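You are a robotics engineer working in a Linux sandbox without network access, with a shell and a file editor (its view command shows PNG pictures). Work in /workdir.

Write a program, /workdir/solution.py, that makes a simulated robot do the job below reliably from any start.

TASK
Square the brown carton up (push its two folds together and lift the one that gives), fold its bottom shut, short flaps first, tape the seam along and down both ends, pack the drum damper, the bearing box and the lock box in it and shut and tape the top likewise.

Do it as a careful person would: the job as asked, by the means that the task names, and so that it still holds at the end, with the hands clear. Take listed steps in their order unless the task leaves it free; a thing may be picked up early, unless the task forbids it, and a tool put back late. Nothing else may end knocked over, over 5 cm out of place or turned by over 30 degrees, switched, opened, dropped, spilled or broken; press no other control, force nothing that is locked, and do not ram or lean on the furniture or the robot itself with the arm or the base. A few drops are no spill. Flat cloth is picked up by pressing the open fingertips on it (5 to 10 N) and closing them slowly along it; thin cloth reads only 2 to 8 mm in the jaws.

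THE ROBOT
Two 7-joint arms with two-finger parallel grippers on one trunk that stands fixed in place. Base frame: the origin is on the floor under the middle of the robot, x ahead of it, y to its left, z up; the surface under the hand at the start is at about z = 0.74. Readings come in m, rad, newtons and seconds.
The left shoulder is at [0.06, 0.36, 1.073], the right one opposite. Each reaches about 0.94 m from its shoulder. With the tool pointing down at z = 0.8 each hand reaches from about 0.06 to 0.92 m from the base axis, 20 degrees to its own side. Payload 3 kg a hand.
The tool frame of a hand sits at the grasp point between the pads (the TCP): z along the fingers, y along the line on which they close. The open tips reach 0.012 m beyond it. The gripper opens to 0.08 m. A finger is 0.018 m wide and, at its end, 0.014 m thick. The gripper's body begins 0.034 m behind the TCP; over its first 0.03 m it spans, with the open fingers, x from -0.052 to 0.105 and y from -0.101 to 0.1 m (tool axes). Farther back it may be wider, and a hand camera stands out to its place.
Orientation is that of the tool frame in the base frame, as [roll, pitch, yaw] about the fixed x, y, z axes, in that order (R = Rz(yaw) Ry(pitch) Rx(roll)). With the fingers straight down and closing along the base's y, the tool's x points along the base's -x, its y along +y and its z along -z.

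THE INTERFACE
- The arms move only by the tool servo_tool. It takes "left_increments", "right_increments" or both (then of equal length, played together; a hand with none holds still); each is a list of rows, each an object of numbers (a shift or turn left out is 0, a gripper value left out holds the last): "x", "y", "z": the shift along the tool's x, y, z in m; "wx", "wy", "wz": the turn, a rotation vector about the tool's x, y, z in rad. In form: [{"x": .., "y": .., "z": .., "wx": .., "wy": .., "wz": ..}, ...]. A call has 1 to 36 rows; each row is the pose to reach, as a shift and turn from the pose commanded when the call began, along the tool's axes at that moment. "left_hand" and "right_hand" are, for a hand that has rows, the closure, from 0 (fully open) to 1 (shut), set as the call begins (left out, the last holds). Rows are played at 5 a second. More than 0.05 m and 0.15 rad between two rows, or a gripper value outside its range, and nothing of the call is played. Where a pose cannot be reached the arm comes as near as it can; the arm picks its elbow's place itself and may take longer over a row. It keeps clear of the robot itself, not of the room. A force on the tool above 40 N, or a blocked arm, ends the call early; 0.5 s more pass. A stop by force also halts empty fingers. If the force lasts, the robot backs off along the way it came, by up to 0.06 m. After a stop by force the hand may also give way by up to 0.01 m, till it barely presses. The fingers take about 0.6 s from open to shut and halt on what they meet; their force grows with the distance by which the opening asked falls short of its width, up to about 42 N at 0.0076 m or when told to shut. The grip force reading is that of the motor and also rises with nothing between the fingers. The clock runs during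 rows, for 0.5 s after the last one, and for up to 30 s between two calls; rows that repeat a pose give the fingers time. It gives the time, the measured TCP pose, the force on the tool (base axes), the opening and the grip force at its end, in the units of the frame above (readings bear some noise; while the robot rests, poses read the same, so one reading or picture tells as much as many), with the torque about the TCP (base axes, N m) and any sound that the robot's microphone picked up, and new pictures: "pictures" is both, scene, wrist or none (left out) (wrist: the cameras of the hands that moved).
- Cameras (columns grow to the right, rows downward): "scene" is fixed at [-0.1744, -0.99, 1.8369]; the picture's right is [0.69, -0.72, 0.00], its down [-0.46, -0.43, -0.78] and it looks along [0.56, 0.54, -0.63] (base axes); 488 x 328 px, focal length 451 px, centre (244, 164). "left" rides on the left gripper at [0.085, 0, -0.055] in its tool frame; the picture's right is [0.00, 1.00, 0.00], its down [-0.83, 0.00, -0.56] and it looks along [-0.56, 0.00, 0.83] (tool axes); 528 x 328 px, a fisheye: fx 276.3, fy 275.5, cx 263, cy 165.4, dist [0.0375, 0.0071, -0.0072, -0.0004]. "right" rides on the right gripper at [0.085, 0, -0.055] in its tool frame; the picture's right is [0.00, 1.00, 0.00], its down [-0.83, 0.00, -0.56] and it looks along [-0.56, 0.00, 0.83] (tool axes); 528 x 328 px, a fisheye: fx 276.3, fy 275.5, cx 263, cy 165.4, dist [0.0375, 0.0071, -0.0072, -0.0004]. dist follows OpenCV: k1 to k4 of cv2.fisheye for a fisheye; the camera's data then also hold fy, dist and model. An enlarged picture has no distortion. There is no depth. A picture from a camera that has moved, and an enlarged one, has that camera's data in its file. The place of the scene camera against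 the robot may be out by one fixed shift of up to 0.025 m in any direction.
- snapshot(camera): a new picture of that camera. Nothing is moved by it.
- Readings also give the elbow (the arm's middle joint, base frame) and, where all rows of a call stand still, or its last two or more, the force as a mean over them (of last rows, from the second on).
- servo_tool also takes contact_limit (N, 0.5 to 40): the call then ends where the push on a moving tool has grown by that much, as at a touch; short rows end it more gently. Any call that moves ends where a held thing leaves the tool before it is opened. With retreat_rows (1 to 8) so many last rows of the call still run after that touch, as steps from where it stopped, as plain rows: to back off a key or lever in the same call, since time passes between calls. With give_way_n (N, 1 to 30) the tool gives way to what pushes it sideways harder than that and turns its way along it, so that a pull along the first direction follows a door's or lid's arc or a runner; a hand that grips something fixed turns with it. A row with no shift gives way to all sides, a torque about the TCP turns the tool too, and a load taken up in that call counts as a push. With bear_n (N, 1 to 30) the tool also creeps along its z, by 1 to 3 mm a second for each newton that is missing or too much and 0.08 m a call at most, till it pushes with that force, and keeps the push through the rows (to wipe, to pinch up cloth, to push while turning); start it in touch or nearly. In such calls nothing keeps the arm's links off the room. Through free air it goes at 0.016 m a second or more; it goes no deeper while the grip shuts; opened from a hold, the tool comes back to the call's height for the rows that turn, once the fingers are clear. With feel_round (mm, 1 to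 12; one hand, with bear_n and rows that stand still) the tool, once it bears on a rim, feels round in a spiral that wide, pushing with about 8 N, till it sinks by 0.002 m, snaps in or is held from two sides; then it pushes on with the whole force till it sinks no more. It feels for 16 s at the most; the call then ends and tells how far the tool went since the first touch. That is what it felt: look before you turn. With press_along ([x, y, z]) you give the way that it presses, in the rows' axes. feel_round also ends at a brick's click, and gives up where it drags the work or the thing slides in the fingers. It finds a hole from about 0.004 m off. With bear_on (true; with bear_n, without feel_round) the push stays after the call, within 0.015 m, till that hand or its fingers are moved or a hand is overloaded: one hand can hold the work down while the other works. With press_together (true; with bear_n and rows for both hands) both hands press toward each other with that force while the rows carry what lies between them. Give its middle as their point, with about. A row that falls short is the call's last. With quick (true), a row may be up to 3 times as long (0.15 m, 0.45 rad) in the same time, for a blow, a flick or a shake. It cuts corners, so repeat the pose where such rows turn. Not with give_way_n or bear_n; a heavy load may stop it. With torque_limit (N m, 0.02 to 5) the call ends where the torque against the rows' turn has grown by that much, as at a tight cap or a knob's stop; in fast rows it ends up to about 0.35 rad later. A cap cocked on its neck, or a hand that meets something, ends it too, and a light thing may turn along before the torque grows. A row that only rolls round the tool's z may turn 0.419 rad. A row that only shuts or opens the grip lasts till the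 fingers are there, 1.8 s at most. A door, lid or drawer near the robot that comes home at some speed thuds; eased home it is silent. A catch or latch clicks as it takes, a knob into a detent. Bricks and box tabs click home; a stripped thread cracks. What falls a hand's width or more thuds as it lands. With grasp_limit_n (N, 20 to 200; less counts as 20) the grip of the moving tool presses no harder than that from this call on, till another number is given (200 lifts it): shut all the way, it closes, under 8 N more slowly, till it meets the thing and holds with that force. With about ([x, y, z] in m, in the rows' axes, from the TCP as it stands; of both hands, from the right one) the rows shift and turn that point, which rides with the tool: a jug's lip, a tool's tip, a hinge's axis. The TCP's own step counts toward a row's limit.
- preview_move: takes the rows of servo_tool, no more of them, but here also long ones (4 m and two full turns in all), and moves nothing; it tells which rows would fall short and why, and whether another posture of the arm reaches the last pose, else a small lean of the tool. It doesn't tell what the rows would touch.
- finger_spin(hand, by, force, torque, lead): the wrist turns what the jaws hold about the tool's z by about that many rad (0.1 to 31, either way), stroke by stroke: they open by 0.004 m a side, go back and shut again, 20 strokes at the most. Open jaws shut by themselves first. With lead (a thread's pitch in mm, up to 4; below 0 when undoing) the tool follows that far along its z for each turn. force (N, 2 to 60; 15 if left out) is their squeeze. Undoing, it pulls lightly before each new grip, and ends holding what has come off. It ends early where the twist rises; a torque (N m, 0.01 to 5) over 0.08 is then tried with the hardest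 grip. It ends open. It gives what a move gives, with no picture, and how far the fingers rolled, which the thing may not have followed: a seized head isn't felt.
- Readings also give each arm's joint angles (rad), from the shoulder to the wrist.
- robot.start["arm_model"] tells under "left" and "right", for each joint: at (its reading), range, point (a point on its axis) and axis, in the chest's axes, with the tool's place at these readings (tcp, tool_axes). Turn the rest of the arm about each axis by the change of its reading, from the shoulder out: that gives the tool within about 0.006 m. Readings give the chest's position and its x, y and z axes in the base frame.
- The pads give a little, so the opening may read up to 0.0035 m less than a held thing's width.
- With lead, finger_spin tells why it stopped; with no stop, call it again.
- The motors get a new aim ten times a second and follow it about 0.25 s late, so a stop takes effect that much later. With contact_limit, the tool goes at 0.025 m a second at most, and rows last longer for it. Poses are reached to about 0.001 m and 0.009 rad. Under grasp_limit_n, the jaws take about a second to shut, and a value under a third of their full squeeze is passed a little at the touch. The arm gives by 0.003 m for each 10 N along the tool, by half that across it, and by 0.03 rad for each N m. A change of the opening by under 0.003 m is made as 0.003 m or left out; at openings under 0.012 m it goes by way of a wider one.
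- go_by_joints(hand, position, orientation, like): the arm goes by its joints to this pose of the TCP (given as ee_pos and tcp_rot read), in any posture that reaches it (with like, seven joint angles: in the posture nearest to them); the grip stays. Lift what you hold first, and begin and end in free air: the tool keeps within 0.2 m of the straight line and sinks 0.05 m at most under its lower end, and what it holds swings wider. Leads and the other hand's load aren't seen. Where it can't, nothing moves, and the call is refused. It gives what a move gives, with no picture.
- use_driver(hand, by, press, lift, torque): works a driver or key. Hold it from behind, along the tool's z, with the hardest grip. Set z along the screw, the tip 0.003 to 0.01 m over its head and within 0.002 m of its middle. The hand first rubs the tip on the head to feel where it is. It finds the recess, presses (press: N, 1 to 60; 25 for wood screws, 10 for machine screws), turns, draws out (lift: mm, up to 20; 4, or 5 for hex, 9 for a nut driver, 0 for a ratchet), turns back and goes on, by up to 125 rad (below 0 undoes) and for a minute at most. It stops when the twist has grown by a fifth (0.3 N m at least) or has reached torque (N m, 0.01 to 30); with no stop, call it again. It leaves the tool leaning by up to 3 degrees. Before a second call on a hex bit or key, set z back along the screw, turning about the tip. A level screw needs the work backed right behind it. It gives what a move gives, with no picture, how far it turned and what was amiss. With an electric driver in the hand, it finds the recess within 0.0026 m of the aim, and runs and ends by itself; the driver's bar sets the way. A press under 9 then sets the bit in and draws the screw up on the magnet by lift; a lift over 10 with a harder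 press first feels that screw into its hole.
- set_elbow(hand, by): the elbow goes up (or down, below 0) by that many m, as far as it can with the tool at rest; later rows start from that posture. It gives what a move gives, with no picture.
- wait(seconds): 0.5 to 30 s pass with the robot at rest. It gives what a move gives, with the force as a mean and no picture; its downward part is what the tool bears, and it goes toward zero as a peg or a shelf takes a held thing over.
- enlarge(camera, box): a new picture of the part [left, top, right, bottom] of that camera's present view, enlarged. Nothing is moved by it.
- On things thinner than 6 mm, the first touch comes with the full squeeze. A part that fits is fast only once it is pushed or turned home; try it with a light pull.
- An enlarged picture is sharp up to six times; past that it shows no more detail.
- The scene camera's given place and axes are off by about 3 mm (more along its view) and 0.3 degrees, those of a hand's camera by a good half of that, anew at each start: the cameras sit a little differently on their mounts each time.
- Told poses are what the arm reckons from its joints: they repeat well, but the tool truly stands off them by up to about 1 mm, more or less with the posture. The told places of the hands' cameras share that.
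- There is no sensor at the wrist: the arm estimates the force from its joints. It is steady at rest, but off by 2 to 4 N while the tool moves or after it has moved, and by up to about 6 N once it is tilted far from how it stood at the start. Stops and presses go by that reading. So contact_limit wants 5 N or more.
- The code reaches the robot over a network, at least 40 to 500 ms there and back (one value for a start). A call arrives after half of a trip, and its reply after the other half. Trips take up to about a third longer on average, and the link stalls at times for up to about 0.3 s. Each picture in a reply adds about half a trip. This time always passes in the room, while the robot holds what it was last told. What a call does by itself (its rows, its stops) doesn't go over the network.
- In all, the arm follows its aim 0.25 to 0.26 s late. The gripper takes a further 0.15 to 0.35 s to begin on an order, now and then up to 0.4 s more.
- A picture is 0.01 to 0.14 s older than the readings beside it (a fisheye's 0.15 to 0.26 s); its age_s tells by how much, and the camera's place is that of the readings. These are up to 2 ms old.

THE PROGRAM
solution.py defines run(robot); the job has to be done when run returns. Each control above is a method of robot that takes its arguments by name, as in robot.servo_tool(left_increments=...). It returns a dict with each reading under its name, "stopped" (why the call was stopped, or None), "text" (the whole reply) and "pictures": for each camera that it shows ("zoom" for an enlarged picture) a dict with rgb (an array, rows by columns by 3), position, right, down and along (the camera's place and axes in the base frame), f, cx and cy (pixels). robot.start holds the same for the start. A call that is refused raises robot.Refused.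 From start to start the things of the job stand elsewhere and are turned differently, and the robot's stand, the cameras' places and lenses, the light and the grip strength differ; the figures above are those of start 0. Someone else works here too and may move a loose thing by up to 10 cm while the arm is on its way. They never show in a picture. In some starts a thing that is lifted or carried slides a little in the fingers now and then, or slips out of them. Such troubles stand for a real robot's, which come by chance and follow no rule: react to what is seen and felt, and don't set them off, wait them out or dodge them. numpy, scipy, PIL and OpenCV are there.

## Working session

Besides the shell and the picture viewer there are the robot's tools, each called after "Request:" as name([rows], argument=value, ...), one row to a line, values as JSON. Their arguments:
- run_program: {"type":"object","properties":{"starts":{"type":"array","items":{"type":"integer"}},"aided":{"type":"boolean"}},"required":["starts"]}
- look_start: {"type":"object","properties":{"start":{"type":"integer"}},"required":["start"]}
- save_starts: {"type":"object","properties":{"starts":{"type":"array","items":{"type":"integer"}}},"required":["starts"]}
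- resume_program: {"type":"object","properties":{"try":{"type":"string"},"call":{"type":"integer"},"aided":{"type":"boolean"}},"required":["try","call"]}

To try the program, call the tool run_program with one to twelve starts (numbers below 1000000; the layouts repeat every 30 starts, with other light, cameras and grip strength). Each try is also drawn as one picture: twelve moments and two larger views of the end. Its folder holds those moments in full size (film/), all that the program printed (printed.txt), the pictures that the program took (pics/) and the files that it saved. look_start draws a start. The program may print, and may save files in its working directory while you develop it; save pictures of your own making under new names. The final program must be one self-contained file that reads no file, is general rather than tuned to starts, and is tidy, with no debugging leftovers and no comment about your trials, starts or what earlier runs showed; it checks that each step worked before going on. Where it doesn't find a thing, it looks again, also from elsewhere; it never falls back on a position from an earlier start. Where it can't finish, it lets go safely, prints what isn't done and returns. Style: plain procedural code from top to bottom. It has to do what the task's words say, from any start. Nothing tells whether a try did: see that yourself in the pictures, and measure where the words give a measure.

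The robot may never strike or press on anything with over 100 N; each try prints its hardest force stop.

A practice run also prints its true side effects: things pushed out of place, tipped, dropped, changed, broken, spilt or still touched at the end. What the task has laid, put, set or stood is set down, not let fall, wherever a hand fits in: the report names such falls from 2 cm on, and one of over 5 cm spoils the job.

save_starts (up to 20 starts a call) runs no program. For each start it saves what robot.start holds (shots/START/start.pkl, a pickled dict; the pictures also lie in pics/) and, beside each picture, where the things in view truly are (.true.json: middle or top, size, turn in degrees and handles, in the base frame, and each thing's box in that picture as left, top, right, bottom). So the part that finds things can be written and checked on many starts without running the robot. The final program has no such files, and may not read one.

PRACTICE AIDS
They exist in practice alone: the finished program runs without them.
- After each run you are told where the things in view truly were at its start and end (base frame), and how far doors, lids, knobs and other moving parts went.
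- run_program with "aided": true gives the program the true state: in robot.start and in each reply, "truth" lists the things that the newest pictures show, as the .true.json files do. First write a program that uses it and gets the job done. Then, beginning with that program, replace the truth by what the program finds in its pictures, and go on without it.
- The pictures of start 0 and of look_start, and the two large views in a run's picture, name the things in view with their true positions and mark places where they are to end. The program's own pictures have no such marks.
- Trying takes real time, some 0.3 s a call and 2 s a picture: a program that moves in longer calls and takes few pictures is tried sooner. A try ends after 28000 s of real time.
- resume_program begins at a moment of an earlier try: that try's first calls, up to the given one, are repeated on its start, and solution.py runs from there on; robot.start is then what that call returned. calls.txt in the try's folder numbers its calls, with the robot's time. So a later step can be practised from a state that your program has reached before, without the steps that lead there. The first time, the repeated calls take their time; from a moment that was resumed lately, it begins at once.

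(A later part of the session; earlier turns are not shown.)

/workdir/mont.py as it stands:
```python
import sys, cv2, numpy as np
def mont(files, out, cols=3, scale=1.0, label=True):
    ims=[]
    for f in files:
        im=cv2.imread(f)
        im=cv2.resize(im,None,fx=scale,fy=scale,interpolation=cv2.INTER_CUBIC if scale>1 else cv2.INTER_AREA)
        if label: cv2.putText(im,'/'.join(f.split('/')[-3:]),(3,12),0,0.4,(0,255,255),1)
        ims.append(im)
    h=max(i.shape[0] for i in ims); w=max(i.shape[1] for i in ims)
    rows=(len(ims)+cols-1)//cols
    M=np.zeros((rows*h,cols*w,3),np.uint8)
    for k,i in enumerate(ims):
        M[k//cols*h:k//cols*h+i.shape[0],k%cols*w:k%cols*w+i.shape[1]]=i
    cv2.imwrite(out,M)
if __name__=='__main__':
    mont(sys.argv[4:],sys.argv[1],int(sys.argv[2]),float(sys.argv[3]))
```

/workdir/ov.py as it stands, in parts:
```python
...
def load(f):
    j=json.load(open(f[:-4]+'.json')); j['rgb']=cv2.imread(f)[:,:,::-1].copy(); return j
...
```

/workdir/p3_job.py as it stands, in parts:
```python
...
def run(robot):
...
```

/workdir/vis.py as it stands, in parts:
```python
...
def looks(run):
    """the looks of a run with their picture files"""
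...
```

```bash
cd /workdir && sed -n 440,900p p3_job.py
```

```text
    go(right=hold, step=0.008, rest=2)


def fold_short_flaps():
    """Fold both short flaps in at once; the right hand is left holding them down.

    It straddles the far flap and pulls it down, while the left hand pushes the near one
    a little ahead, so that the right hand's free finger lands on it.
    """
    def holder(angle, out=0.0):
        place = on_flap(X, LENGTH / 2, angle, 0.06)[0] - BOARD * Z
        return rim() @ pose(place + [out - 0.04, -0.045, 0], downward(-90, -6)) @ pose([0, 0, -0.012])

    def pusher(angle, out=0.0):
        place = on_flap(-X, LENGTH / 2, angle, 0.056)[0] - BOARD * Z
        lean, behind = rot(Y, -15), np.interp(angle, (75, 90), (0.054, 0.04))
        return rim() @ pose(place + [-out, 0.045, 0] - lean @ X * behind, lean @ downward(90, -5)) @ pose([0, 0, -0.012])

    travel(raised(pusher(0, 0.018), 0.06), raised(holder(0, 0.018), 0.06), opening={hand: 0.08 for hand in HANDS})
    go(pusher(0, 0.018), holder(0, 0.018), step=0.02)
    S.carton.short = 45
    go([pusher(a) for a in (0, 15, 35, 55, 72, 85, 90, 90)], [holder(a) for a in (0, 15, 30, 40, 50, 62, 75, 90)], step=0.006, rest=2)
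    go([shifted(S.aim["left"], [-0.012, 0.005, 0.025]), shifted(S.aim["left"], [-0.04, 0.07, 0.1])], step=0.025)


def at_long_flap(hand, angle):
    """The pose in which the hand's fingertips bear on the long flap of its side."""
    place, normal = on_flap(SIDE[hand] * Y, WIDTH / 2, angle, np.interp(angle, (-78, 0, 45), (0.055, 0.064, 0.048)))
    axes = downward(90 * SIDE[hand], np.interp(angle, (-78, 0, 45, 90), (-75, -60, -60, -47)))
    return rim() @ pose(place + normal * 0.008 * abs(normal @ axes[:, 0]), axes) @ pose([0, 0, -0.012])


def at_flap_edge(hand, angle):
    """The pose in which the fingers' ends bear on the long flap's edge, so that they also press the carton down."""
    corner = on_flap(SIDE[hand] * Y, WIDTH / 2, angle, FLAP - 0.003)[0]
    return rim() @ pose(corner, downward(90 * SIDE[hand], np.interp(angle, (15, 45), (-35, -47)))) @ pose([0.001, 0, -0.012])


def fold_long_flap(hand, along):
    """Fold the long flap on the hand's side shut from where it rests, that far along it, and keep it down."""
    rest, S.carton.long[HANDS.index(hand)] = S.carton.long[HANDS.index(hand)], 45
    if -20 < rest < 40:
        path = [at_flap_edge(hand, a) for a in np.linspace(rest - 5, 45, 8)] + [at_long_flap(hand, a) for a in (65, 78, 90)]
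        before = path[0] @ pose([0, 0, -0.015])
    else:
        path = [at_long_flap(hand, a) for a in np.linspace(max(rest - 15, -80), 90, 12)]
        before = shifted(path[0], [0, 0.04 * SIDE[hand], 0.015])
    before, *path = (shifted(T, rim()[:3, 0] * along) for T in [before] + path)
    travel(**{hand: shifted(before, [0, 0.02 * SIDE[hand], rim()[2, 3] + 0.14 - before[2, 3]])}, opening={hand: 0.064})
    go(**{hand: before}, step=0.025)
    go(**{hand: path}, step=0.006, rest=2)


def bear_down(at_height):
    """Lower the left hand from just over the shut flaps till it presses on them, and return that push."""
    free = reading("left", "contact_force")[2]
    for z in np.arange(-0.002, -0.0105, -0.001):
        go(at_height(z), step=0.008, rest=2)
        push = reading("left", "contact_force")[2] - free
        if push > 8.5:
            break
    return push


def fold_long_flaps():
    """Fold the long flaps over the short ones; the left hand is left holding both, a finger on either side of the seam."""
    def across_seam(z, y=0.0):
        return rim() @ fingertip([-0.07, y, z], downward(180, -40), 1)

    fold_long_flap("left", 0)
    lift_to(rim()[2, 3] + 0.13, ["right"])
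    fold_long_flap("right", 0.05)
    go([at_long_flap("left", a) for a in (75, 60, 45, 30, 15)], step=0.02)
    go(shifted(S.aim["left"], [-0.04, 0.04, 0.05]))
    travel(across_seam(0.1, 0.03), opening={"left": 0.08})
    go([across_seam(0.058, 0.024), across_seam(0.032)], step=0.012)
    go(across_seam(0.022), rest=3, opening={"left": 0.052})
    must(bear_down(across_seam) < 25, "the long flaps do not lie shut under the hand")
    go(right=[shifted(S.aim["right"], [0, -0.01, 0.03]), shifted(S.aim["right"], [0, -0.14, 0.14])])
    S.carton.short, S.carton.long = 90, [90, 90]


def fold_shut(hold_short_flaps):
    """Have the right hand hold the short flaps down, unless a long flap lies over them already, and fold the long ones."""
    for _ in range(3):
        try:
            if max(S.carton.long) < 25:
                hold_short_flaps()
            fold_long_flaps()
            return
        except NotDone as trouble:
            print(f"Folding the flaps anew: {trouble}.")
            back_off()
            check_carton("the carton was upset while its flaps were folded")
    raise NotDone("the flaps could not be folded shut")


def shut_bottom():
    crease_short_flaps()
    must(check_carton("the carton was upset while its bottom was folded").short > 50, "the short bottom flaps did not fold")
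    bring_to_spot("the carton could not be turned round")
    fold_shut(press_short_flaps)


def spread_long_flaps():
    """Bend both long top flaps outward, so that the hand gets down to the rim."""
    def inside(angles, up=0.0):
        ways = []
        for hand in HANDS:
            out, axes = SIDE[hand] * Y, downward(90 * SIDE[hand], -12)
            places = [on_flap(out, WIDTH / 2, -angle, 0.052) for angle in angles]
            ways.append([rim() @ pose(place - normal * (BOARD + 0.008 * abs(normal @ axes[:, 0])) + up * Z, axes) @ pose([0, 0, -0.012])
                         for place, normal in places])
        return ways

    travel(*(way[0] for way in inside([-14], 0.05)), opening={hand: 0.064 for hand in HANDS})
    go(*inside([-14]), step=0.02)
    go(*inside([0, 15, 30, 45, 60, 75, 90, 105, 120, 130]), step=0.008, rest=6)
    go(*inside([110, 90, 70, 55]), step=0.012)
    go(*(raised(S.aim[hand], 0.07) for hand in HANDS))
    S.carton.long = [-70, -70]
    must(max(check_carton("the top flaps did not spread").long) < -45, "the top flaps did not spread")


# ---------------------------------------------------------------- packing

# Where the hand lets each part go, in the rim's frame: x, y and its camera's heading.
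BERTHS = {DAMPER: (-0.04, -0.027, -9), BEARING: (0.055, 0.012, 180), LOCK: (-0.056, 0.016, 0)}


def lower_into_carton(part):
    """Carry the held part over the carton and down till the hand meets the rim. Returns whether it got that low."""
    x, y, heading = BERTHS[part.name]
    for side, height in ((1, 0.17), (-1, 0.06)):
        T = rim() @ pose([x, y * side, -0.03], downward(heading * side, -PACKING_LEAN))
        start = raised(S.aim["left"], T[2, 3] + height - S.aim["left"][2, 3])
        if not move([start] + way_to("left", raised(T, height), start) + [raised(T, 0.06)], step=0.03, rest=1):
            return False
        move(T, step=0.006, rest=1, contact_limit=15)
        middle = at(measured("left") @ inv(S.held.grip), Z * part.size[2] / 2)
        if middle[2] - part.size[2] / 2 < TABLE + 2 * BOARD + 0.043:
            return True
    return False


def pack(name):
    for _ in range(8):
        make_ready(name, True)
        if not pick_up("left", name, True, True):
            continue
        part = S.held.part
        if lower_into_carton(part) and still_held():
            set_jaws("left", part.size[1] + 0.008)
            S.held = None
        lift_to(rim()[2, 3] + 0.14, ["left"])
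        if still_held():
            set_down(part.pose, 0.24)
        check_carton("the carton was upset while it was packed")
        if see_inside(look(), name):
            del S.parts[name]
            return
        search_part(name)
    raise NotDone(f"the {name} could not be packed")


# ---------------------------------------------------------------- taping

# The tool pose in the gun's frame. The hand leans over the handle, so that the heavy nose has no room to sink.
GUN_HOLD = pose(GUN_GRIP, downward(180, -20))


def find_gun():
    """Look at the tape gun from close by until it is seen twice in one place."""
    for attempt in range(7):
        heading = 180 + np.clip(bearing_of(S.gun[:3, 0]), -30, 30)
        travel(right=viewing("right", S.gun[:3, 3], heading, 0, 0.34), opening={"right": 0.08})
        straighten(["right"])
        seen = see_gun(look(["right"]))
        if seen is None:
            travel(right=pose([0.52 + 0.06 * (attempt % 2), -0.3 - 0.05 * attempt, 1.12], downward(180)))
            seen = see_gun(look(["right"]))
            S.gun = S.gun if seen is None else seen
            continue
        distance, angle = apart(seen, S.gun)
        S.gun = seen
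        if distance < 0.02 and angle < 10:
            return
    raise NotDone("the tape gun is not to be seen lying on its side")


def grip_gun(grip):
    T = S.gun @ grip
    down = (move(right=way_to("right", raised(T, 0.1)) + [raised(T, 0.04)], opening={"right": 0.048})
            and move(right=T, step=0.01, rest=1, contact_limit=12))
    S.gun_in_hand = down and abs(set_jaws("right", 0) - GUN_HANDLE) < 0.004
    if not S.gun_in_hand:
        release_gun()
    return S.gun_in_hand


def release_gun():
    set_jaws("right", 0.048)
    S.gun_in_hand = False
    lift_to(max(S.aim["right"][2, 3] + 0.05, TABLE + 0.2), ["right"])


def gun_held():
    S.gun_in_hand = S.gun_in_hand and jaws("right") > GUN_HANDLE - 0.008 and reading("right", "gripper_force") > 5
    return S.gun_in_hand


def slide_gun_home():
    """Slide a gun that has fallen toward its place, as far as the wrist can turn it."""
    for share in (1, 0.75, 0.5, 0.25):
        there = blend(S.gun, S.gun_home, share)
        for grip in (GUN_HOLD, pose(GUN_GRIP, downward(180, 5)), pose(GUN_GRIP, downward(0, 15)), pose(GUN_GRIP, downward(0, -5))):
            turn = heading_of("right", there @ grip) - heading_of("right", S.gun @ grip)
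            if in_reach("right", S.gun @ grip) and in_reach("right", there @ grip) and abs(turn) < 181:
                if grip_gun(grip):
                    move(right=[raised(blend(S.gun, there, s), 0.003) @ grip for s in np.linspace(0, 1, 9)] + [there @ grip], step=0.02, rest=1)
                    release_gun()
                    S.gun = there
                return
    raise NotDone("the tape gun lies out of reach")


def take_gun():
    for _ in range(7):
        find_gun()
        S.gun_home = S.gun if S.gun_home is None else S.gun_home
        if apart(S.gun, S.gun_home)[1] > 45:
            slide_gun_home()
        elif grip_gun(GUN_HOLD):
            return
    raise NotDone("the tape gun could not be taken")


def put_gun_back():
    """Lay the gun, held flat, where it lay at first, and see to it if it has left the fingers on the way."""
    T = S.gun_home @ pose(GUN_ROLLER) @ S.roller
    if gun_held():
        move(right=[raised(T, 0.035), raised(T, 0.015)], step=0.03, rest=1)
    if gun_held():
        move(right=raised(T, -0.001), step=0.005, rest=1, contact_limit=9)
    release_gun()
    for _ in range(5):
        find_gun()
        distance, angle = apart(S.gun, S.gun_home)
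        if distance < 0.02 and angle < 12:
            return
        slide_gun_home()
    raise NotDone("the tape gun could not be put back")


def gun_at(x, z, lean, y=0.0):
    """The tool pose with the roller's axle at x, y, z from the middle of the seam and the handle leaning toward the robot."""
    return S.seam @ pose([x, y, z], rot(Y, -lean) @ np.column_stack([-Z, X, -Y])) @ S.roller


def roller_place(T):
    return at(inv(S.seam) @ T @ inv(S.roller), [0, 0, 0])


def beside_carton():
    """Tool poses low over the table, from the gun held flat to its hanging with the roller down."""
    low = TABLE + 0.055 - S.seam[2, 3]
    flat, hanging = S.seam @ pose([0.16, -0.33, low + 0.01]), gun_at(0.14, low, 6, -0.23) @ inv(S.roller)
    return [raised(blend(flat, hanging, s), 0.015 * sin(180 * s)) @ S.roller for s in np.linspace(0, 1, 7)]


def bring_gun():
    """Carry the gun behind the carton's far end. Returns whether it still sits in the hand as it was taken."""
    S.seam, S.roller = rim() @ pose([0, 0, BOARD / 2]), pose(-GUN_ROLLER) @ GUN_HOLD
    lane = beside_carton()
    for path in ([raised(S.aim["right"], 0.035)] + lane + [shifted(lane[-1], S.seam[:3, 1] * 0.23)], [gun_at(0.132, -WALL / 2, 3)]):
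        there = move(right=path, step=0.03, turn=7, rest=2)
        if not gun_held():
            return False
        slid = see_slide(look(["right"])[0])
        S.roller = pose([-slid, 0, 0]) @ S.roller
        if slid or not there:
            return False
    return True


def withdraw_gun():
    """Take the gun off the carton, from wherever the roller is, and hold it flat beside it."""
    x, y, z = roller_place(S.aim["right"])
    if abs(y) < 0.1:
        clear = shifted(S.aim["right"], S.seam[:3, :3] @ [np.clip(x, -0.02, 0.01), 0, 0.04 if z > -0.02 else 0.008])
        move(right=clear, step=0.01)
        move(right=shifted(clear, S.seam[:3, 1] * -0.16), step=0.02)
    if gun_held() and S.aim["right"][2, 2] > -0.6:
        move(right=beside_carton()[::-1], step=0.03, turn=7)


def lay_tape():
    """Roll a strip up the far end, along the seam and down the near end, while the left hand holds the flaps shut.

    On the ends the roller's pressure is told by its lag behind the aim, on the seam by the force reading.
    """
    def lag():
        return roller_place(measured("right"))[0] - roller_place(S.aim["right"])[0]

    def from_side(z):
        return S.seam @ fingertip([0.02, 0.055, z], downward(90, -45), 1)

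    def roll(path, step=0.004):
        go(right=path, step=step, turn=3.5, rest=2)
        must(gun_held() and jaws("right") < handle + 0.0015, "the roller is caught")
        return S.sounds

    leg, handle, slack, weight, start, strip = -WALL / 2, jaws("right"), lag(), reading("right", "contact_force")[2], [], []
    for x in (0.116, 0.112, 0.112, 0.112):
        start += roll(gun_at(x, leg, 3))
        lack = 0.1187 - x - (lag() - slack) + 0.002 * ("rip" not in start)
        S.seam = S.seam @ pose([-np.clip(lack, -0.005, 0.005), 0, 0])
        if x < 0.115 and abs(lack) < 0.0015:
            break
    start += roll(gun_at(0.112, leg + 0.01, 3), 0.005)
    must(start[-1:] == ["rip"], "the tape does not stick")
    for z in np.arange(0.008, 0.04, 0.003):
        strip += roll(gun_at(0.112, z, 3))
        if lag() - slack < 0.0025:
            break
    S.roller = pose([0.008 - z, 0, 0]) @ S.roller
    strip += roll([gun_at(0.11, 0.015, 3), gun_at(0.099, 0.015, 3)])
    for x, tries in ((0.099, 6), (0.08, 2), (0.055, 2), (0.02, 1)):
        for _ in range(tries):
            strip += roll(gun_at(x, 0.0115, 3), 0.005)
            lack = 10 - (reading("right", "contact_force")[2] - weight)
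            if abs(lack) < 3:
                break
            S.roller = pose([np.clip(lack * 0.00018, -0.002, 0.002), 0, 0]) @ S.roller
    go([shifted(S.aim["left"], [-0.01, 0, 0.025]), shifted(S.aim["left"], [-0.02, 0.08, 0.05])], step=0.02)
    go([S.seam @ pose([-0.07, 0.14, 0.08], downward(150)), S.seam @ pose([-0.02, 0.13, 0.07], downward(95, -10)), from_side(0.02)], opening={"left": 0.064})
    bear_down(from_side)
    for part in np.split(np.linspace(0, 1, 12), 2):
        strip += roll([gun_at(0.02 - 0.12 * s, 0.0115 - 0.0015 * s, 3 + 32 * s) for s in part], 0.006)
    strip += roll([gun_at(-0.112, 0.011, 40), gun_at(-0.124, 0.007, 48), gun_at(-0.128, -0.003, 54), gun_at(-0.128, -0.012, 60), gun_at(-0.125, -0.012, 60)])
    free = reading("right", "contact_force")[0]
    for x in np.arange(-0.121, -0.106, 0.002):
        strip += roll(gun_at(x, -0.012, 60))
        if free - reading("right", "contact_force")[0] > 7:
            break
    S.seam = S.seam @ pose([x + 0.117, 0, 0])
    strip += roll(gun_at(-0.117, leg + 0.016, 60), 0.005)
    must("snap" not in strip and strip.count("rip") > 7, "the strip broke on the way")
    end = roll(gun_at(-0.117, leg, 60), 0.005)
    for x, lean in ((-0.1185, 42), (-0.1175, 38), (-0.116, 36), (-0.114, 36), (-0.112, 36)):
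        end += roll(gun_at(x, leg, lean), 0.005)
        if end[-1:] == ["snap"]:
            return
    raise NotDone("the blade did not cut the tape")


def check_tape():
    """Look at the seam from both sides and at both ends of the carton. Returns whether the tape lies all along."""
    pictures = look()
    for hand, end in zip(HANDS, (-1, 1)):
        view = rim() @ pose([0.145 * end, 0, 0.07], downward(90 - 90 * end, 8 * end))
        travel(**{hand: raised(view, 0.05)})
        go(**{hand: view})
        pictures += look([hand])
        stand_by([hand])
    return see_tape(pictures)


def tape_seam(which):
    S.gun_home = None
    for _ in range(7):
        take_gun()
        if not bring_gun():
            withdraw_gun()
            put_gun_back()
            continue
        try:
            lay_tape()
            whole = True
        except NotDone as trouble:
            print(f"Taping the {which} anew: {trouble}.")
            whole = False
        withdraw_gun()
        go([raised(S.aim["left"], 0.08), shifted(S.aim["left"], [-0.02, 0.1, 0.15])], step=0.03)
        put_gun_back()
        shut = min(check_carton(f"the carton was upset while its {which} was taped").long) > 65
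        if whole and shut and check_tape():
            S.carton.short, S.carton.long = 90, [90, 90]
            return
        fold_long_flaps()
    raise NotDone(f"the tape does not hold the {which} shut")


# ---------------------------------------------------------------- the job

def let_go():
    """Put down what is held and take the hands away."""
    back_off()
    try:
        if gun_held():
            withdraw_gun()
            put_gun_back()
        if still_held():
            set_down(S.held.part.pose, 0.24)
    except NotDone as trouble:
        print(f"While letting go: {trouble}.")
    move(opening={hand: 0.08 for hand in HANDS}, rest=4)
    lift_to(1.05)


STEPS = (
    ("finding the things", survey),
    ("clearing a place to work on", clear_work_spot),
    ("squaring the carton up", square_up),
    ("standing it bottom up", lambda: quarter_turn([0, -0.01, 0], "the carton did not come to stand bottom up")),
    ("folding the bottom shut", shut_bottom),
    ("taping the bottom", lambda: tape_seam("bottom")),
    ("turning the carton upright", turn_upright),
    ("spreading the top flaps", spread_long_flaps),
    ("packing the drum damper", lambda: pack(DAMPER)),
    ("packing the bearing box", lambda: pack(BEARING)),
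    ("packing the lock box", lambda: pack(LOCK)),
    ("folding the top shut", lambda: fold_shut(fold_short_flaps)),
    ("taping the top", lambda: tape_seam("top")),
)


def run(robot):
    S.robot, S.reply, S.sounds, S.held, S.gun_in_hand = robot, robot.start, [], None, False
    S.aim = {hand: measured(hand) for hand in HANDS}
    for number, (_, step) in enumerate(STEPS):
        try:
            step()
        except (NotDone, robot.Refused) as trouble:
            print(f"Stopped: {trouble}. Not done: " + "; ".join(name for name, _ in STEPS[number:]) + ".")
            let_go()
            return
    print("The carton is packed and taped at the bottom and the top.")
```

```bash
cd /workdir && for s in 63 72; do echo "== $s"; cut -c1-220 runs/059_start$s/seen.txt; done; grep "tape #" runs/059*/seen.txt | cut -c1-200
```

```text
== 63
== finding the things #0 t0
   flat #5 true [0.679, -0.219] 5 err [3.4, -1.0] mm 1.2 deg
   gun #5 None | ([0.835, -0.539], 23)
   part #5 drum damper true [0.797, 0.063] 2 err [7.4, 0.0] mm 2.1 deg
   part #5 bearing box true [0.716, 0.177] -51 err [2.0, 0.2] mm 1.0 deg
   part #5 lock box true [0.905, 0.147] -16 err [2.0, 0.1] mm -2.8 deg
== clearing a place to work on #5 t4
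   part #9 drum damper true [0.797, 0.063] 2 err [-2.1, -1.6] mm 0.8 deg
   part #22 lock box true [0.905, 0.147] -16 err [0.9, -0.3] mm 0.7 deg
  ! #26 ['set_down:731', 'make_ready:753'] stopped in row 4 (left hand): the held thing left the tool; the commanded pose is now the measured one
   part #32 lock box true [0.894, 0.152] -16 err [-0.2, 1.2] mm -3.0 deg
   part #36 lock box true [0.894, 0.152] -16 err [1.0, -0.5] mm -0.2 deg
   part #46 lock box true [0.948, 0.223] -15 err [-0.2, 1.2] mm -3.8 deg
== 72
== finding the things #0 t0
   flat #4 true [0.743, -0.247] 7 err [5.1, -1.0] mm 0.2 deg
   gun #4 None | ([0.776, -0.564], -6)
   part #4 drum damper true [0.674, 0.031] 7 err [5.2, 0.9] mm 1.2 deg
   part #4 bearing box true [0.631, 0.163] -90 err [1.9, 1.4] mm -0.9 deg
   part #4 lock box true [0.899, 0.088] -24 err [1.0, 1.3] mm -3.5 deg
== clearing a place to work on #4 t3
   part #8 drum damper true [0.674, 0.031] 7 err [-1.6, -2.3] mm -0.1 deg
runs/059_start60/seen.txt:   tape #188 True .###############............ ################............ 
runs/059_start60/seen.txt:   tape #514 True ###########################. ############################ 
runs/059_start62/seen.txt:   tape #208 True ################............ ################............ 
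runs/059_start62/seen.txt:   tape #387 True ###########################. ###########################. 
runs/059_start65/seen.txt:   tape #186 True ################............ ################............ 
runs/059_start65/seen.txt:   tape #366 True ###########################. ##########################.. 
runs/059_start68/seen.txt:   tape #195 True ################............ ###############............. 
runs/059_start69/seen.txt:   tape #187 True ###############............. ###############............. 
runs/059_start70/seen.txt:   tape #186 True ################............ ###############............. 
runs/059_start70/seen.txt:   tape #365 True .##########################. ###########################. 
```

```bash
cd /workdir && for s in 68 69; do echo "== $s"; grep -n "lock\|bearing\|  ! " runs/059_start$s/seen.txt | cut -c1-230 | tail -42; done
```

```text
== 68
46:   part #273 lock box true [0.724, 0.193] -20 err [-0.0, -1.7] mm -5.3 deg
47:   part #278 lock box true [0.724, 0.193] -20 err [-1.0, 4.9] mm 0.0 deg
48:   part #282 lock box ([0.724, 0.193], -20) | None
49:   part #288 lock box true [0.724, 0.193] -20 err [-2.4, -1.2] mm -3.8 deg
50:   part #293 lock box true [0.724, 0.193] -20 err [-29.6, 3.5] mm -2.2 deg
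51:   part #298 lock box true [0.724, 0.193] -20 err [7.3, 7.7] mm -1.3 deg
52:   part #303 lock box true [0.724, 0.193] 160 err [10.9, 10.4] mm 0.0 deg
53:   part #313 lock box true [0.724, 0.193] -20 err [-0.5, -1.5] mm -4.4 deg
54:   part #319 lock box ([0.724, 0.193], -20) | None
55:   part #325 lock box true [0.724, 0.193] -20 err [-2.6, -1.6] mm -4.4 deg
56:   part #330 lock box true [0.724, 0.193] -20 err [-1.1, 5.1] mm -0.6 deg
57:   part #335 lock box ([0.724, 0.193], -20) | None
58:   part #341 lock box true [0.724, 0.193] -20 err [-1.2, -1.6] mm -4.4 deg
59:   part #346 lock box ([0.724, 0.193], -20) | None
60:   part #352 lock box true [0.724, 0.193] -20 err [-1.4, -2.0] mm -3.5 deg
61:   part #358 lock box true [0.724, 0.193] -20 err [-28.3, 4.4] mm -5.0 deg
62:   part #363 lock box true [0.724, 0.193] -20 err [8.3, 8.2] mm -0.6 deg
63:   part #368 lock box true [0.724, 0.193] 160 err [-0.7, -1.2] mm -0.6 deg
64:   part #373 lock box ([0.724, 0.193], 160) | None
65:   part #379 lock box true [0.724, 0.193] -20 err [0.9, -2.3] mm -3.8 deg
66:   part #385 lock box true [0.724, 0.193] -20 err [-29.1, 3.8] mm -1.9 deg
67:   part #390 lock box true [0.724, 0.193] -20 err [7.4, 8.2] mm -1.3 deg
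68:   part #395 lock box true [0.724, 0.193] 160 err [10.0, 11.2] mm -0.3 deg
69:   part #405 lock box true [0.724, 0.193] -20 err [-3.2, -1.7] mm -3.8 deg
70:   part #411 lock box true [0.724, 0.193] -20 err [-29.8, 3.9] mm -4.9 deg
71:   part #416 lock box true [0.724, 0.193] -20 err [8.0, 7.9] mm -0.3 deg
72:   part #421 lock box true [0.724, 0.193] 160 err [0.3, 4.3] mm 0.0 deg
73:   part #426 lock box ([0.724, 0.193], 160) | None
74:   part #432 lock box true [0.724, 0.193] -20 err [-1.8, -1.7] mm -3.5 deg
75:   part #438 lock box true [0.724, 0.193] -20 err [-29.3, 3.9] mm -2.5 deg
76:   part #443 lock box true [0.724, 0.193] -20 err [7.7, 8.2] mm -0.7 deg
77:   part #448 lock box true [0.724, 0.193] 160 err [11.7, 11.0] mm -0.6 deg
78:   part #458 lock box true [0.724, 0.193] -20 err [-1.2, -2.6] mm -2.5 deg
79:   part #463 lock box ([0.724, 0.193], -20) | None
80:   part #469 lock box true [0.724, 0.193] -20 err [-2.6, -1.9] mm -2.5 deg
81:   part #474 lock box ([0.724, 0.193], -20) | None
82:   part #480 lock box true [0.724, 0.193] -20 err [-2.0, -1.4] mm -3.8 deg
83:   part #486 lock box true [0.724, 0.193] -20 err [-28.4, 4.0] mm -3.2 deg
84:   part #491 lock box true [0.724, 0.193] -20 err [7.5, 8.0] mm -2.2 deg
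85:   part #496 lock box true [0.724, 0.193] 160 err [-0.5, -2.3] mm -1.8 deg
86:   part #501 lock box ([0.724, 0.193], 160) | None
87:   part #507 lock box true [0.724, 0.193] -20 err [-1.3, -1.8] mm -5.0 deg
== 69
5:   part #4 bearing box true [0.628, 0.182] -91 err [1.4, 0.0] mm 0.4 deg
6:   part #4 lock box true [0.726, 0.237] -10 err [3.8, 0.2] mm -2.5 deg
9:   part #21 bearing box true [0.628, 0.182] -1 err [-1.3, 0.9] mm 0.4 deg
39:== packing the bearing box #236 t437
40:   part #240 bearing box true [0.601, 0.249] 0 err [2.1, 1.1] mm 0.0 deg
41:  ! #244 ['lower_into_carton:1103', 'pack:1118'] stopped in row 18 (left hand): the held thing left the tool; the commanded pose is now the measured one
43:   inside #251 bearing box False ([0.04, 0.321, -0.091], -13.0, 180) seen False
44:   part #256 bearing box ([0.718, 0.23], -13) | None
45:   part #260 bearing box ([0.718, 0.23], -13) | None
46:   part #264 bearing box ([0.718, 0.23], -13) | None
47:   part #268 bearing box ([0.718, 0.23], -13) | None
```

```bash
cd /workdir && cat aid.py | sed -n 1,200p; ls runs/059_start68 | head -30; ls runs/059_start68/pics | wc -l; cat ev.py
```

```text
# ================= development shim (not part of the final program)
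import json, time, copy
AID = SimpleNamespace(truth={}, seen={}, n=0, looks=[], lo=None, calls=0, use=USE, verbose=VERBOSE)
LO, HI = np.array([-2.86, -1.73, -2.86, .105, -2.86, -.576, -3.65]), np.array([2.86, 1.73, 2.86, 3.04, 2.86, 3.12, 2.08])
def r3(v, n=3): return np.round(np.asarray(v, float), n).tolist()
def _keep(r, new=False):
    t = r.get('truth')
    if t:
        t = t.get('things', t) if isinstance(t, dict) else t
        if new: AID.seen = {}
        AID.seen.update({a['name']: a for a in t}); AID.truth.update(AID.seen)
    return r
class Spy:
    def __init__(s, r): s.r = r; s.start = r.start; s.Refused = r.Refused
    def __getattr__(s, name):
        def f(**k):
            import sys
            r = _keep(getattr(s.r, name)(**k)); AID.calls += 1
            if name in ('servo_tool', 'set_elbow', 'go_by_joints'):
                fr = sys._getframe(1); chain = []
                while fr and fr.f_code.co_name != 'run':
                    if fr.f_code.co_name not in ('move', 'play', 'go', 'travel', '<lambda>'): chain.append('%s:%d' % (fr.f_code.co_name, fr.f_lineno))
                    fr = fr.f_back
                hs = [h for h in HANDS if h + '_increments' in k or k.get('hand') == h]
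                out = []
                for h in hs:
                    q = np.array(r[h + '_joint angles']); m = np.minimum(q - LO, HI - q); m[3] -= 0.35
                    out.append('%s %s F%s w%.4f' % (h[0], r3(r[h + '_ee_pos'], 4), r3(r[h + '_contact_force'], 0), r[h + '_gripper_width']) + (' Q%d %s' % (m.argmin() + 1, r3(q, 2)) if m.min() < 0.12 or name != 'servo_tool' else ''))
                if chain and chain[0].startswith('roll:'):
                    w = k['right_increments'][-1]; C = S.aim['right'] @ pose([w['x'], w['y'], w['z']], Rotation.from_rotvec([w['wx'], w['wy'], w['wz']]).as_matrix())
                    M = pose(r['right_ee_pos'], Rotation.from_euler('xyz', r['right_tcp_rot']).as_matrix())
                    out = ['r %s F%s w%.4f aim %s lag %s' % (r3(r['right_ee_pos'], 4), r3(r['right_contact_force'], 1), r['right_gripper_width'], r3(roller_place(C)[::2] * 1000, 1), r3((roller_place(M) - roller_place(C))[::2] * 1000, 1))]
                extra = [l[:150] for l in r['text'].split('\n') if l and not l.startswith(('time', 'left_', 'right_', 'chest', 'left joints', 'right joints', 'stops so'))]
                print('#%d t%.0f %s' % (AID.calls, r['time'], chain[0] if chain else ''), *out, *extra, file=AID.log, flush=True)
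                if (r['stopped'] and 'as was asked' not in r['stopped']) or any('reach' in e or 'short' in e for e in extra): print('  ! #%d' % AID.calls, chain[:2], str(r['stopped'] or extra)[:140], file=AID.seelog, flush=True)
                if chain and chain[0].startswith(('bring_gun', 'withdraw_gun')) and 'right' in hs and 'left' not in hs and S.gun_in_hand and 'contact_limit' not in k and robot_aided():
                    g = {a['name']: a for a in (lambda t: t.get('things', t) if isinstance(t, dict) else t)(s.r.snapshot(camera='right').get('truth') or [])}.get('red tape gun'); AID.calls += 1
                    T = pose(r['right_ee_pos'], Rotation.from_euler('xyz', r['right_tcp_rot']).as_matrix())
                    if g: print('     ingrip #%d %s mm grip %.0f' % (AID.calls, r3((at(GUN_HOLD @ inv(T), g['centre']) - [0, 0, 0.029]) * 1000, 0), r['right_gripper_force']), file=AID.seelog, flush=True)
            return r
        return f
def robot_aided(): return bool(AID.truth)
_look = look
def look(hands=HANDS):
    AID.seen = {}
    pics = _look(hands); AID.n += 1
    AID.looks.append(dict(n=AID.n, call=AID.calls, step=AID.step, hands=list(hands), truth=copy.deepcopy(AID.seen), jaws=[jaws(h) for h in hands], tools=[measured(h).tolist() for h in HANDS], pos=[list(map(float, p['position'])) for p in pics],
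                          carton=None if not hasattr(S, 'carton') else {k: np.asarray(v).tolist() for k, v in vars(S.carton).items()}))
    json.dump(AID.looks, open('looks.json', 'w'))
    return pics
def true_carton(seen, guess):
    P = []; Q = []
    side = {'front': (0, -.0765, .0505), 'back': (0, .0765, .0505), 'left': (.107, 0, .047), 'right': (-.107, 0, .047)}
    for n, t in seen.items():
        w = n.split()
        if n == 'brown carton': P.append((0, -.0765, 0)); Q.append(t['centre'])
        elif n.endswith('wall'): P.append((*side[w[2]][:2], 0)); Q.append(t['centre'])
        elif n.endswith('flap'): s = side[w[2]]; P.append((s[0], s[1], s[2] * (1 if w[3] == 'top' else -1))); Q.append(t['pivot'])
    if len(P) < 4: return None
    th = [t['now'] if 'back' not in n else 180 - t['now'] for n, t in seen.items() if n.endswith('wall')]; th = np.mean(th) if th else 90
    P = np.array(P); Q = np.array(Q); P[:, 0] -= P[:, 1] * cos(th); P[:, 1] *= sin(th)
    R = Rotation.align_vectors(Q - Q.mean(0), P - P.mean(0))[0].as_matrix(); c = Q.mean(0) - R @ P.mean(0)
    sg = np.sign(np.diag(R.T @ guess.pose[:3, :3])); R = R * sg
    off = Rotation.from_matrix(R @ guess.pose[:3, :3].T).as_rotvec(degrees=True)
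    end, other = ('top', 'bottom') if sg[2] > 0 else ('bottom', 'top')
    ang = lambda w, e: seen.get('brown carton %s %s flap' % (w, e), {}).get('now')
    names = ('back', 'front') if sg[1] > 0 else ('front', 'back')
    out = copy.deepcopy(guess); out.pose = pose([c[0], c[1], guess.pose[2, 3]], rot(Z, off[2]) @ guess.pose[:3, :3])
    out.shear = -sg[0] * sg[1] / np.tan(np.radians(th)); out.long = [g if ang(n, end) is None else ang(n, end) for n, g in zip(names, guess.long)]
    sh = [ang(w, end) for w in ('left', 'right') if ang(w, end) is not None]; out.short = min(sh) if sh else guess.short
    out.note = 'dz %.4f tip %.1f short %s other %s' % (c[2] - guess.pose[2, 3], np.hypot(*off[:2]), [ang(w, end) for w in ('left', 'right')], [ang(w, other) for w in side])
    out.bad = np.hypot(*off[:2]) > 15 or th < 45
    return out
def tell(c): return '%s yaw %.1f shear %.2f long %s' % (r3(c.pose[:2, 3], 4), wrap(bearing_of(c.pose[:3, np.argmin(abs(c.pose[2, :2]))]), 90), c.shear, r3(c.long, 0))
def both(name, true, show):
    real = globals().get(name)
    def f(*a):
        t = true(*a); v = None
        if real:
            t0 = time.process_time(); v = real(*a); t0 = time.process_time() - t0
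        if show: print(file=None if AID.verbose or name == 'see_carton' else AID.log, end=''); print('   %s #%d' % (name[4:], AID.calls), *[x for x in a[1:] if isinstance(x, str)], show(t, v) + (' (%.1fs)' % t0 if real and t0 > 3 else ''), file=AID.seelog, flush=True)
        return v if name in AID.use or 'all' in AID.use else t
    globals()[name] = f
def t_table(pics): S.edge = getattr(S, 'edge', 0.545)
def t_flat(pics):
    c = AID.seen.get('brown carton') or AID.seen.get('brown carton inside') and None
    if c: return on_table(*c['centre'][:2], c['yaw'] + 90) @ pose([0, -0.075, 0])
    c = AID.seen.get('brown carton front top flap')
    if c: return on_table(*c['pivot'][:2], bearing_of(np.subtract(c['centre'], c['pivot']))) @ pose([-0.0505, -0.075, 0])
def t_gun(pics):
    g = AID.seen.get('red tape gun')
    if not g and 'see_gun' not in AID.use and 'all' not in AID.use:
        S.robot.snapshot(camera='scene'); g = AID.truth.get('red tape gun')
        if not g:
            keep = dict(S.aim); go(right=pose([0.62, -0.5, 1.1], downward(180))); S.robot.snapshot(camera='right'); g = AID.truth.get('red tape gun'); go(right=keep['right'])
        AID.looks[-1]['truth']['red tape gun'] = g
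    return on_table(*g['centre'][:2], g['yaw']) if g else None
def t_part(pics, name, near=None):
    g = AID.seen.get(name)
    if not g: return None
    yaw = g['yaw'] if near is None else bearing_of(near.pose[:3, 0]) + wrap(g['yaw'] - bearing_of(near.pose[:3, 0]), 90 if name == BEARING else 180)
    if name == DAMPER: yaw = AID.rod + wrap(g['yaw'] - AID.rod, 180)
    return SimpleNamespace(name=name, size=PARTS[name], pose=on_table(*g['centre'][:2], yaw))
AID.rod = 20
def t_carton(pics, guess):
    c = true_carton(AID.seen, guess)
    if c is None: return None
    AID.note = c.note; bad = c.bad; del c.note, c.bad
    return None if bad else c
def t_inside(pics, name):
    g = AID.seen.get(name); AID.note = str(g and (r3(at(inv(rim()), g['centre'])), g['yaw'], g['tilt']))
    return bool(g) and bool(np.all(np.abs(at(inv(rim()), g['centre'])) < (0.1, 0.075, 0.1)))
def planar(t, v):
    if t is None or v is None: return '%s | %s' % tuple(None if a is None else (r3(a[:2, 3]), round(bearing_of(a[:3, 0]))) for a in (t, v))
    return 'true %s %.0f err %s mm %.1f deg' % (r3(t[:2, 3]), bearing_of(t[:3, 0]), r3((v - t)[:2, 3] * 1000, 1), wrap(bearing_of(v[:3, 0]) - bearing_of(t[:3, 0]), 90))
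if 'see_table' not in globals():
    see_table = t_table
    def is_table(points): return bool(np.all((points[:, 0] > S.edge) & (points[:, 1] < 0.47)))
both('see_flat', t_flat, planar); both('see_gun', t_gun, planar)
both('see_part', t_part, lambda t, v: planar(t and t.pose, v and v.pose))
both('see_carton', t_carton, lambda t, v: (tell(t) if t else 'None') + ' ' + getattr(AID, 'note', '') + ('' if v is None else ' | SEEN ' + tell(v)))
both('see_inside', t_inside, lambda t, v: '%s %s seen %s' % (t, AID.note, v))
def t_tape(pics):
    tiles = []; AID.note = ''
    for end, p in zip((-1, 1), pics[-2:]):
        zs, ys = np.arange(0.065, -0.06, -0.001), np.arange(-0.085, 0.085, 0.001)
        pts = at(S.carton.pose, plane(zs, ys, end * (LENGTH / 2 + BOARD))[..., ::-1])
        col = (evidence(sample(p, pts), 'tape')[:, np.abs(ys) < 0.012] > 0).mean(1) > 0.5
        AID.note += ''.join('#' if c else '.' for c in col[14::4]) + ' '
        tiles.append(np.uint8(np.nan_to_num(sample(dict(p, tones=np.float32(p['rgb'])), pts)))[:, :, ::-1])
    cv2.imwrite('legs_%d.png' % AID.calls, np.hstack(tiles))
    return True
both('see_tape', t_tape, lambda t, v: '%s %s' % (v, AID.note))
_run = run
AID.states = {}
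def dump(v):
    if isinstance(v, SimpleNamespace): return {'__ns': dump(vars(v))}
    if isinstance(v, dict): return {k: dump(x) for k, x in v.items()}
    if isinstance(v, np.ndarray): return {'__a': v.tolist()}
    if isinstance(v, tuple): return {'__t': [dump(x) for x in v]}
    if isinstance(v, list): return [dump(x) for x in v]
    return v.item() if isinstance(v, np.generic) else v
def undump(v):
        if '__ns' in v: return SimpleNamespace(**undump(v['__ns']))
        if '__a' in v: return np.array(v['__a'])
        if '__t' in v: return tuple(map(undump, v['__t']))
        return {k: undump(x) for k, x in v.items()}
    return [undump(x) for x in v] if isinstance(v, list) else v
def resume(): vars(S).update(undump(STATE))
def _named(name, step):
    def f():
        AID.states[name] = dict(call=AID.calls, S=dump({k: v for k, v in vars(S).items() if k in ('spot', 'edge', 'left_edge', 'carton', 'gun', 'gun_home', 'parts', 'flat', 'table', 'white')})); json.dump(AID.states, open('states.json', 'w'))
        AID.step = name; print('== %s #%d t%.0f' % (name, AID.calls, S.reply.get('time', 0)), file=AID.seelog, flush=True); print('==', name, file=AID.log); step()
    return f
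def run(robot):
    global STEPS
    AID.log = open('moves.txt', 'w'); AID.seelog = open('seen.txt', 'w'); AID.calls = CALL0; _keep(robot.start); robot = Spy(robot)
    if 'left_ee_pos' not in robot.start: robot.start = robot.wait(seconds=0.5)
    steps = STEPS[FIRST:LAST]
    if FIRST: steps = (('resume', resume),) + steps
    STEPS = tuple((n, _named(n, f)) for n, f in steps)
    _run(robot); AID.log.close()
calls.txt
film
film.png
legs_195.png
looks.json
moves.txt
pics
printed.txt
seen.txt
solution.py
states.json
216
"""offline vision check: python3 ev.py WHAT [runs...]"""
import sys,time,copy
from vis import *
exec(''.join(open(f).read() for f in ('p1_base.py','p2_see.py','p3_job.py')))
a=open('aid.py').read(); exec(a[a.index('def true_carton'):a.index('def both')]); r3=lambda v,n=3: np.round(np.asarray(v,float),n).tolist()
Q=[]; _fit=fit
def fit(*a): r=_fit(*a); Q.append(round(float(r[2]),2)); return r
what=sys.argv[1]; runs=[r for r in RUNS if len(sys.argv)<3 or any(k in r for k in sys.argv[2:])]
def conv(t):
    o={n:[*t[n]['centre'][:2],t[n]['yaw']] for n in PARTS if n in t}
    if 'red tape gun' in t: o['gun']=[*t['red tape gun']['centre'][:2],t['red tape gun']['yaw']]
    c=t.get('brown carton')
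    if c: T=on_table(*c['centre'][:2],c['yaw']+90)@pose([0,-0.075,0]); o['flat']=[*T[:2,3],c['yaw']+90]
    return o
def cases():
    for run in runs:
        for l in looks(run): yield l
    if len(sys.argv)<3 or '031' in sys.argv[2:]:
        for d in sorted(glob.glob('runs/031_start*')):
            t=json.load(open(d+'/truth.json')); t=t.get('things',t) if isinstance(t,dict) else t
            yield dict(run=d[5:],call=1,step='finding',files=sorted(glob.glob(d+'/pics/001_[lr]*.png')),true=conv({x['name']:x for x in (t if isinstance(t,list) else t.values())}),carton=None,hands=['left','right'])
E_=[]; BY={}
import os
def pics(l):
    out=[loadpic(f) for f in l['files']]
    if 'tools' in l and not os.environ.get('TOLD'):
        for h,p in zip(l['hands'],out): p['position']=at(np.array(l['tools'][HANDS.index(h)]),CAMERA_PLACE)
    return [with_tones(p) for p in out]
def report(l,tag,T,V,period,lim,t0):
    if V is None or T is None:
        if (V is None)!=(T is None): print(l['run'],l['files'][0][-13:],tag,'true',T is not None and r3(T[:2,3]),'seen',V is not None and r3(V[:2,3]),Q)
        return
    e=[*((V-T)[:2,3]*1000),wrap(bearing_of(V[:3,0])-bearing_of(T[:3,0]),period)]; E_.append([*e,max(Q),time.process_time()-t0]); BY.setdefault(l['run'][1:].replace('_start','/'),[]).append(e[:3])
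    if np.hypot(*e[:2])>lim or abs(e[2])>lim: print(l['run'],l['files'][0][-13:],tag,r3(T[:2,3]),'err',r3(e,1),Q)
for l in cases():
    k=l['step'][:6]; t=l['true']; two=len(l['files'])==2; P=lambda:pics(l); Q.clear(); t0=time.process_time()
    if what=='table' and k=='findin': see_table(P()); print(l['run'],r3([S.edge,S.left_edge]),end='; ')
    if what=='flat' and (k=='findin' or k=='squari' and not l['carton']):
        c=t.get('flat'); 
        if c: report(l,'flat',on_table(*c),see_flat(P()),360,3,t0)
    if what in('gun','gunfar') and (k=='findin' and what=='gunfar' or what=='gun' and k=='taping' and 'gun' in t):
        g=t.get('gun'); report(l,'gun',g and on_table(*g),see_gun(P()),360,3 if what=='gun' else 8,t0)
    if what[:4] in('damp','bear','lock') and ((k=='findin') if what.endswith('far') else k in('cleari','packin') and not two):
        n={'damp':DAMPER,'bear':BEARING,'lock':LOCK}[what[:4]]; g=t.get(n); p=P()
        if not g: continue
        v=see_part(p,n)
        if v and v.size!=PARTS[n]: print(l['run'],l['files'][0][-13:],'size',v.size,Q)
        report(l,n,on_table(*g),v and v.pose,90 if n==BEARING else 180,8 if two else 3,t0)
        if v and n==DAMPER and v.pose[0,0]<0: print('   reversed',l['run'],l['files'][0][-13:])
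    if what in('carton','moved') and 'carton' in t:
        g=SimpleNamespace(**l['carton']); g.pose=np.array(g.pose); c=t['carton']
        if c:
            tr=copy.deepcopy(g); y0=bearing_of(g.pose[:3,np.argmin(abs(g.pose[2,:2]))]); tr.pose=pose([*c[:2],g.pose[2,3]],rot(Z,wrap(c[2]-y0,90))@g.pose[:3,:3]); tr.shear=c[3]; tr.long=c[4:6]; tr.short=g.short if c[6] is None else c[6]
        if not c: v=see_carton(P(),g); print(l['run'],l['files'][0][-13:],'no carton; seen',v and tell(v),Q); continue
        if 'packin' in k and l['call']%3: continue
        if what=='moved':
            rs=np.random.RandomState(l['call']); a_=rs.uniform(0,360); g.pose=pose(g.pose[:3,3]+[0.1*cos(a_),0.1*sin(a_),0],rot(Z,rs.uniform(-20,20))@g.pose[:3,:3])
        v=see_carton(P(),g)
        if v is None: print(l['run'],l['files'][0][-13:],k,'NOT SEEN',Q); continue
        e=[*((v.pose-tr.pose)[:2,3]*1000),Rotation.from_matrix(v.pose[:3,:3]@tr.pose[:3,:3].T).as_rotvec(degrees=True)[2],(v.shear-tr.shear)*100,v.short-tr.short,*np.subtract(v.long,tr.long)]
        E_.append([*e,Q[-1],time.process_time()-t0]); BY.setdefault(l['run'][1:].replace('_start','/'),[]).append(e[:3])
        if np.hypot(*e[:2])>3 or abs(e[2])>2 or abs(e[3])>6 or max(map(abs,e[4:]))>12: print(l['run'],l['files'][0][-13:],k,r3(e,1),Q[-1],r3([tr.short,*tr.long],0))
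    if what=='inside' and 'inside' in t:
        g=SimpleNamespace(**l['carton']); g.pose=np.array(g.pose); S.carton=g; p=P()
        for n in PARTS:
            i,j=list(PARTS).index(n),list(PARTS).index(t['inside'][0]); tr=i<j or i==j and t['inside'][1]; v=see_inside(p,n); E_.append([tr,v])
            if tr!=v: print(l['run'],l['files'][0][-13:],l['step'],n,tr,v)
    if what=='tape' and k=='taping' and two and l['carton']:
        g=SimpleNamespace(**l['carton']); g.pose=np.array(g.pose); p=P(); S.carton=see_carton(p,g); print(l['run'][2:],l['files'][0][-12:-9],S.carton and see_tape(p),end='; ')
if E_: np.set_printoptions(precision=2,suppress=True,linewidth=170); E_=np.array(E_,float); print(what,len(E_),'mean',E_.mean(0),'sd',E_.std(0),'\n   min',E_.min(0),'max',E_.max(0))
if BY: print('BY',*['%s %s'%(k,r3(np.mean(v,0),1)) for k,v in BY.items() if k>'47'])
```

```bash
cd /workdir && cat vis.py | head -60; python3 - <<'E'
import json
for s,calls in ((68,(278,282,293,298,303)),(69,(256,260,264,268))):
    L=json.load(open(f'runs/059_start{s}/looks.json'))
    for l in L:
        if l['call'] in calls: print(s,l['n'],l['call'],l['hands'],[round(x,3) for x in l['pos'][0]])
E
ls runs/059_start68/pics | sed -n 60,100p | tr '\n' ' '; ls runs/059_start69/pics | tail -20 | tr '\n' ' '
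```

```text
import re,json,glob,numpy as np,cv2
def loadpic(f):
    j=json.load(open(f[:-4]+'.json')); j['rgb']=cv2.imread(f)[:,:,::-1].copy(); j['file']=f
    for k in ('position','right','down','along'): j[k]=np.array(j[k],float)
    return j
def looks(run):
    """the looks of a run with their picture files"""
    L=json.load(open('runs/%s/looks.json'%run)); fs=sorted(glob.glob('runs/%s/pics/*_left.png'%run)+glob.glob('runs/%s/pics/*_right.png'%run))
    meta=[(f,np.array(json.load(open(f[:-4]+'.json'))['position'])) for f in fs]; i=0
    for l in L:
        l['files']=[]; l['run']=run
        for h,p in zip(l['hands'],l['pos']):
            j=i
            while j<len(meta) and not (meta[j][0].endswith(h+'.png') and np.abs(meta[j][1]-p).max()<3.6e-3 and not meta[j][0].endswith('000_%s.png'%h)): j+=1
            if j<len(meta): l['files'].append(meta[j][0]); i=j+1
    txt=open('runs/%s/seen.txt'%run).read().split('\n')
    for n,l in enumerate(L):
        nxt=L[n+1]['call'] if n+1<len(L) else 1e9; l['true']={}
        for line in txt:
            m=re.match(r'   (flat|gun|part|carton|inside) #(\d+) (drum damper|bearing box|lock box)? ?(.*)',line)
            if m and l['call']<=int(m[2])<nxt:
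                body=m[4].split(' | ')[0]; nums=[float(x) for x in re.findall(r'-?\d+\.?\d*',body.replace('None','nan'))]
                key=m[3] if m[1]=='part' else m[1]
                if m[1]=='inside': l['true'][key]=(m[3],body.startswith('True'))
                elif body.startswith('None'): l['true'][key]=None
                elif m[1]=='carton': sh=re.search(r'short \[(.*?)\]',body)[1].split(','); sh=[float(x) for x in sh if 'None' not in x]; l['true'][key]=nums[:6]+[min(sh) if sh else None]
                else: l['true'][key]=nums[-6:-3] if 'err' in body and 0 else nums[:3]
    return [l for l in L if len(l['files'])==len(l['hands'])]
RUNS=[r.split('/')[1] for r in sorted(glob.glob('runs/*/looks.json')) if r[5:8]>='045']
68 30 278 ['left'] [0.667, 0.218, 0.993]
68 31 282 ['left'] [0.783, 0.175, 0.992]
68 33 293 ['left'] [0.443, 0.24, 1.053]
68 34 298 ['left'] [0.718, 0.253, 0.992]
68 35 303 ['left'] [0.755, 0.258, 0.992]
69 27 256 ['left', 'right'] [0.465, 0.2, 1.154]
69 28 260 ['left', 'right'] [0.535, 0.36, 1.155]
69 29 264 ['left', 'right'] [0.62, 0.186, 1.155]
69 30 268 ['left', 'right'] [0.415, 0.051, 1.155]
214_right.png 217_left.json 217_left.png 218_right.json 218_right.png 220_left.json 220_left.png 221_right.json 221_right.png 225_left.json 225_left.png 231_right.json 231_right.png 243_left.json 243_left.png 244_right.json 244_right.png 255_left.json 255_left.png 256_right.json 256_right.png 265_left.json 265_left.png 266_right.json 266_right.png 270_left.json 270_left.png 281_left.json 281_left.png 282_right.json 282_right.png 284_left.json 284_left.png 285_right.json 285_right.png 289_left.json 289_left.png 301_left.json 301_left.png 302_right.json 302_right.png 293_left.json 293_left.png 294_right.json 294_right.png 298_left.json 298_left.png 299_right.json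 299_right.png 303_left.json 303_left.png 304_right.json 304_right.png 307_left.json 307_left.png 308_right.json 308_right.png 311_left.json 311_left.png 312_right.json 312_right.png 
```

```bash
cd /workdir && python3 - <<'E'
from vis import *
import subprocess
fs=[]
for s,calls in ((68,(273,278,282,293,298,303)),(69,(256,260,264))):
    for l in looks(f'059_start{s}'):
        if l['call'] in calls: fs.append(l['files'][0]); print(s,l['call'],l['files'][0])
subprocess.run(['python3','mont.py','m.png','3','1']+fs)
E
```

```text
68 273 runs/059_start68/pics/315_left.png
68 278 runs/059_start68/pics/321_left.png
68 282 runs/059_start68/pics/326_left.png
68 293 runs/059_start68/pics/337_left.png
68 298 runs/059_start68/pics/343_left.png
68 303 runs/059_start68/pics/348_left.png
69 256 runs/059_start69/pics/298_left.png
69 260 runs/059_start69/pics/303_left.png
69 264 runs/059_start69/pics/307_left.png
```

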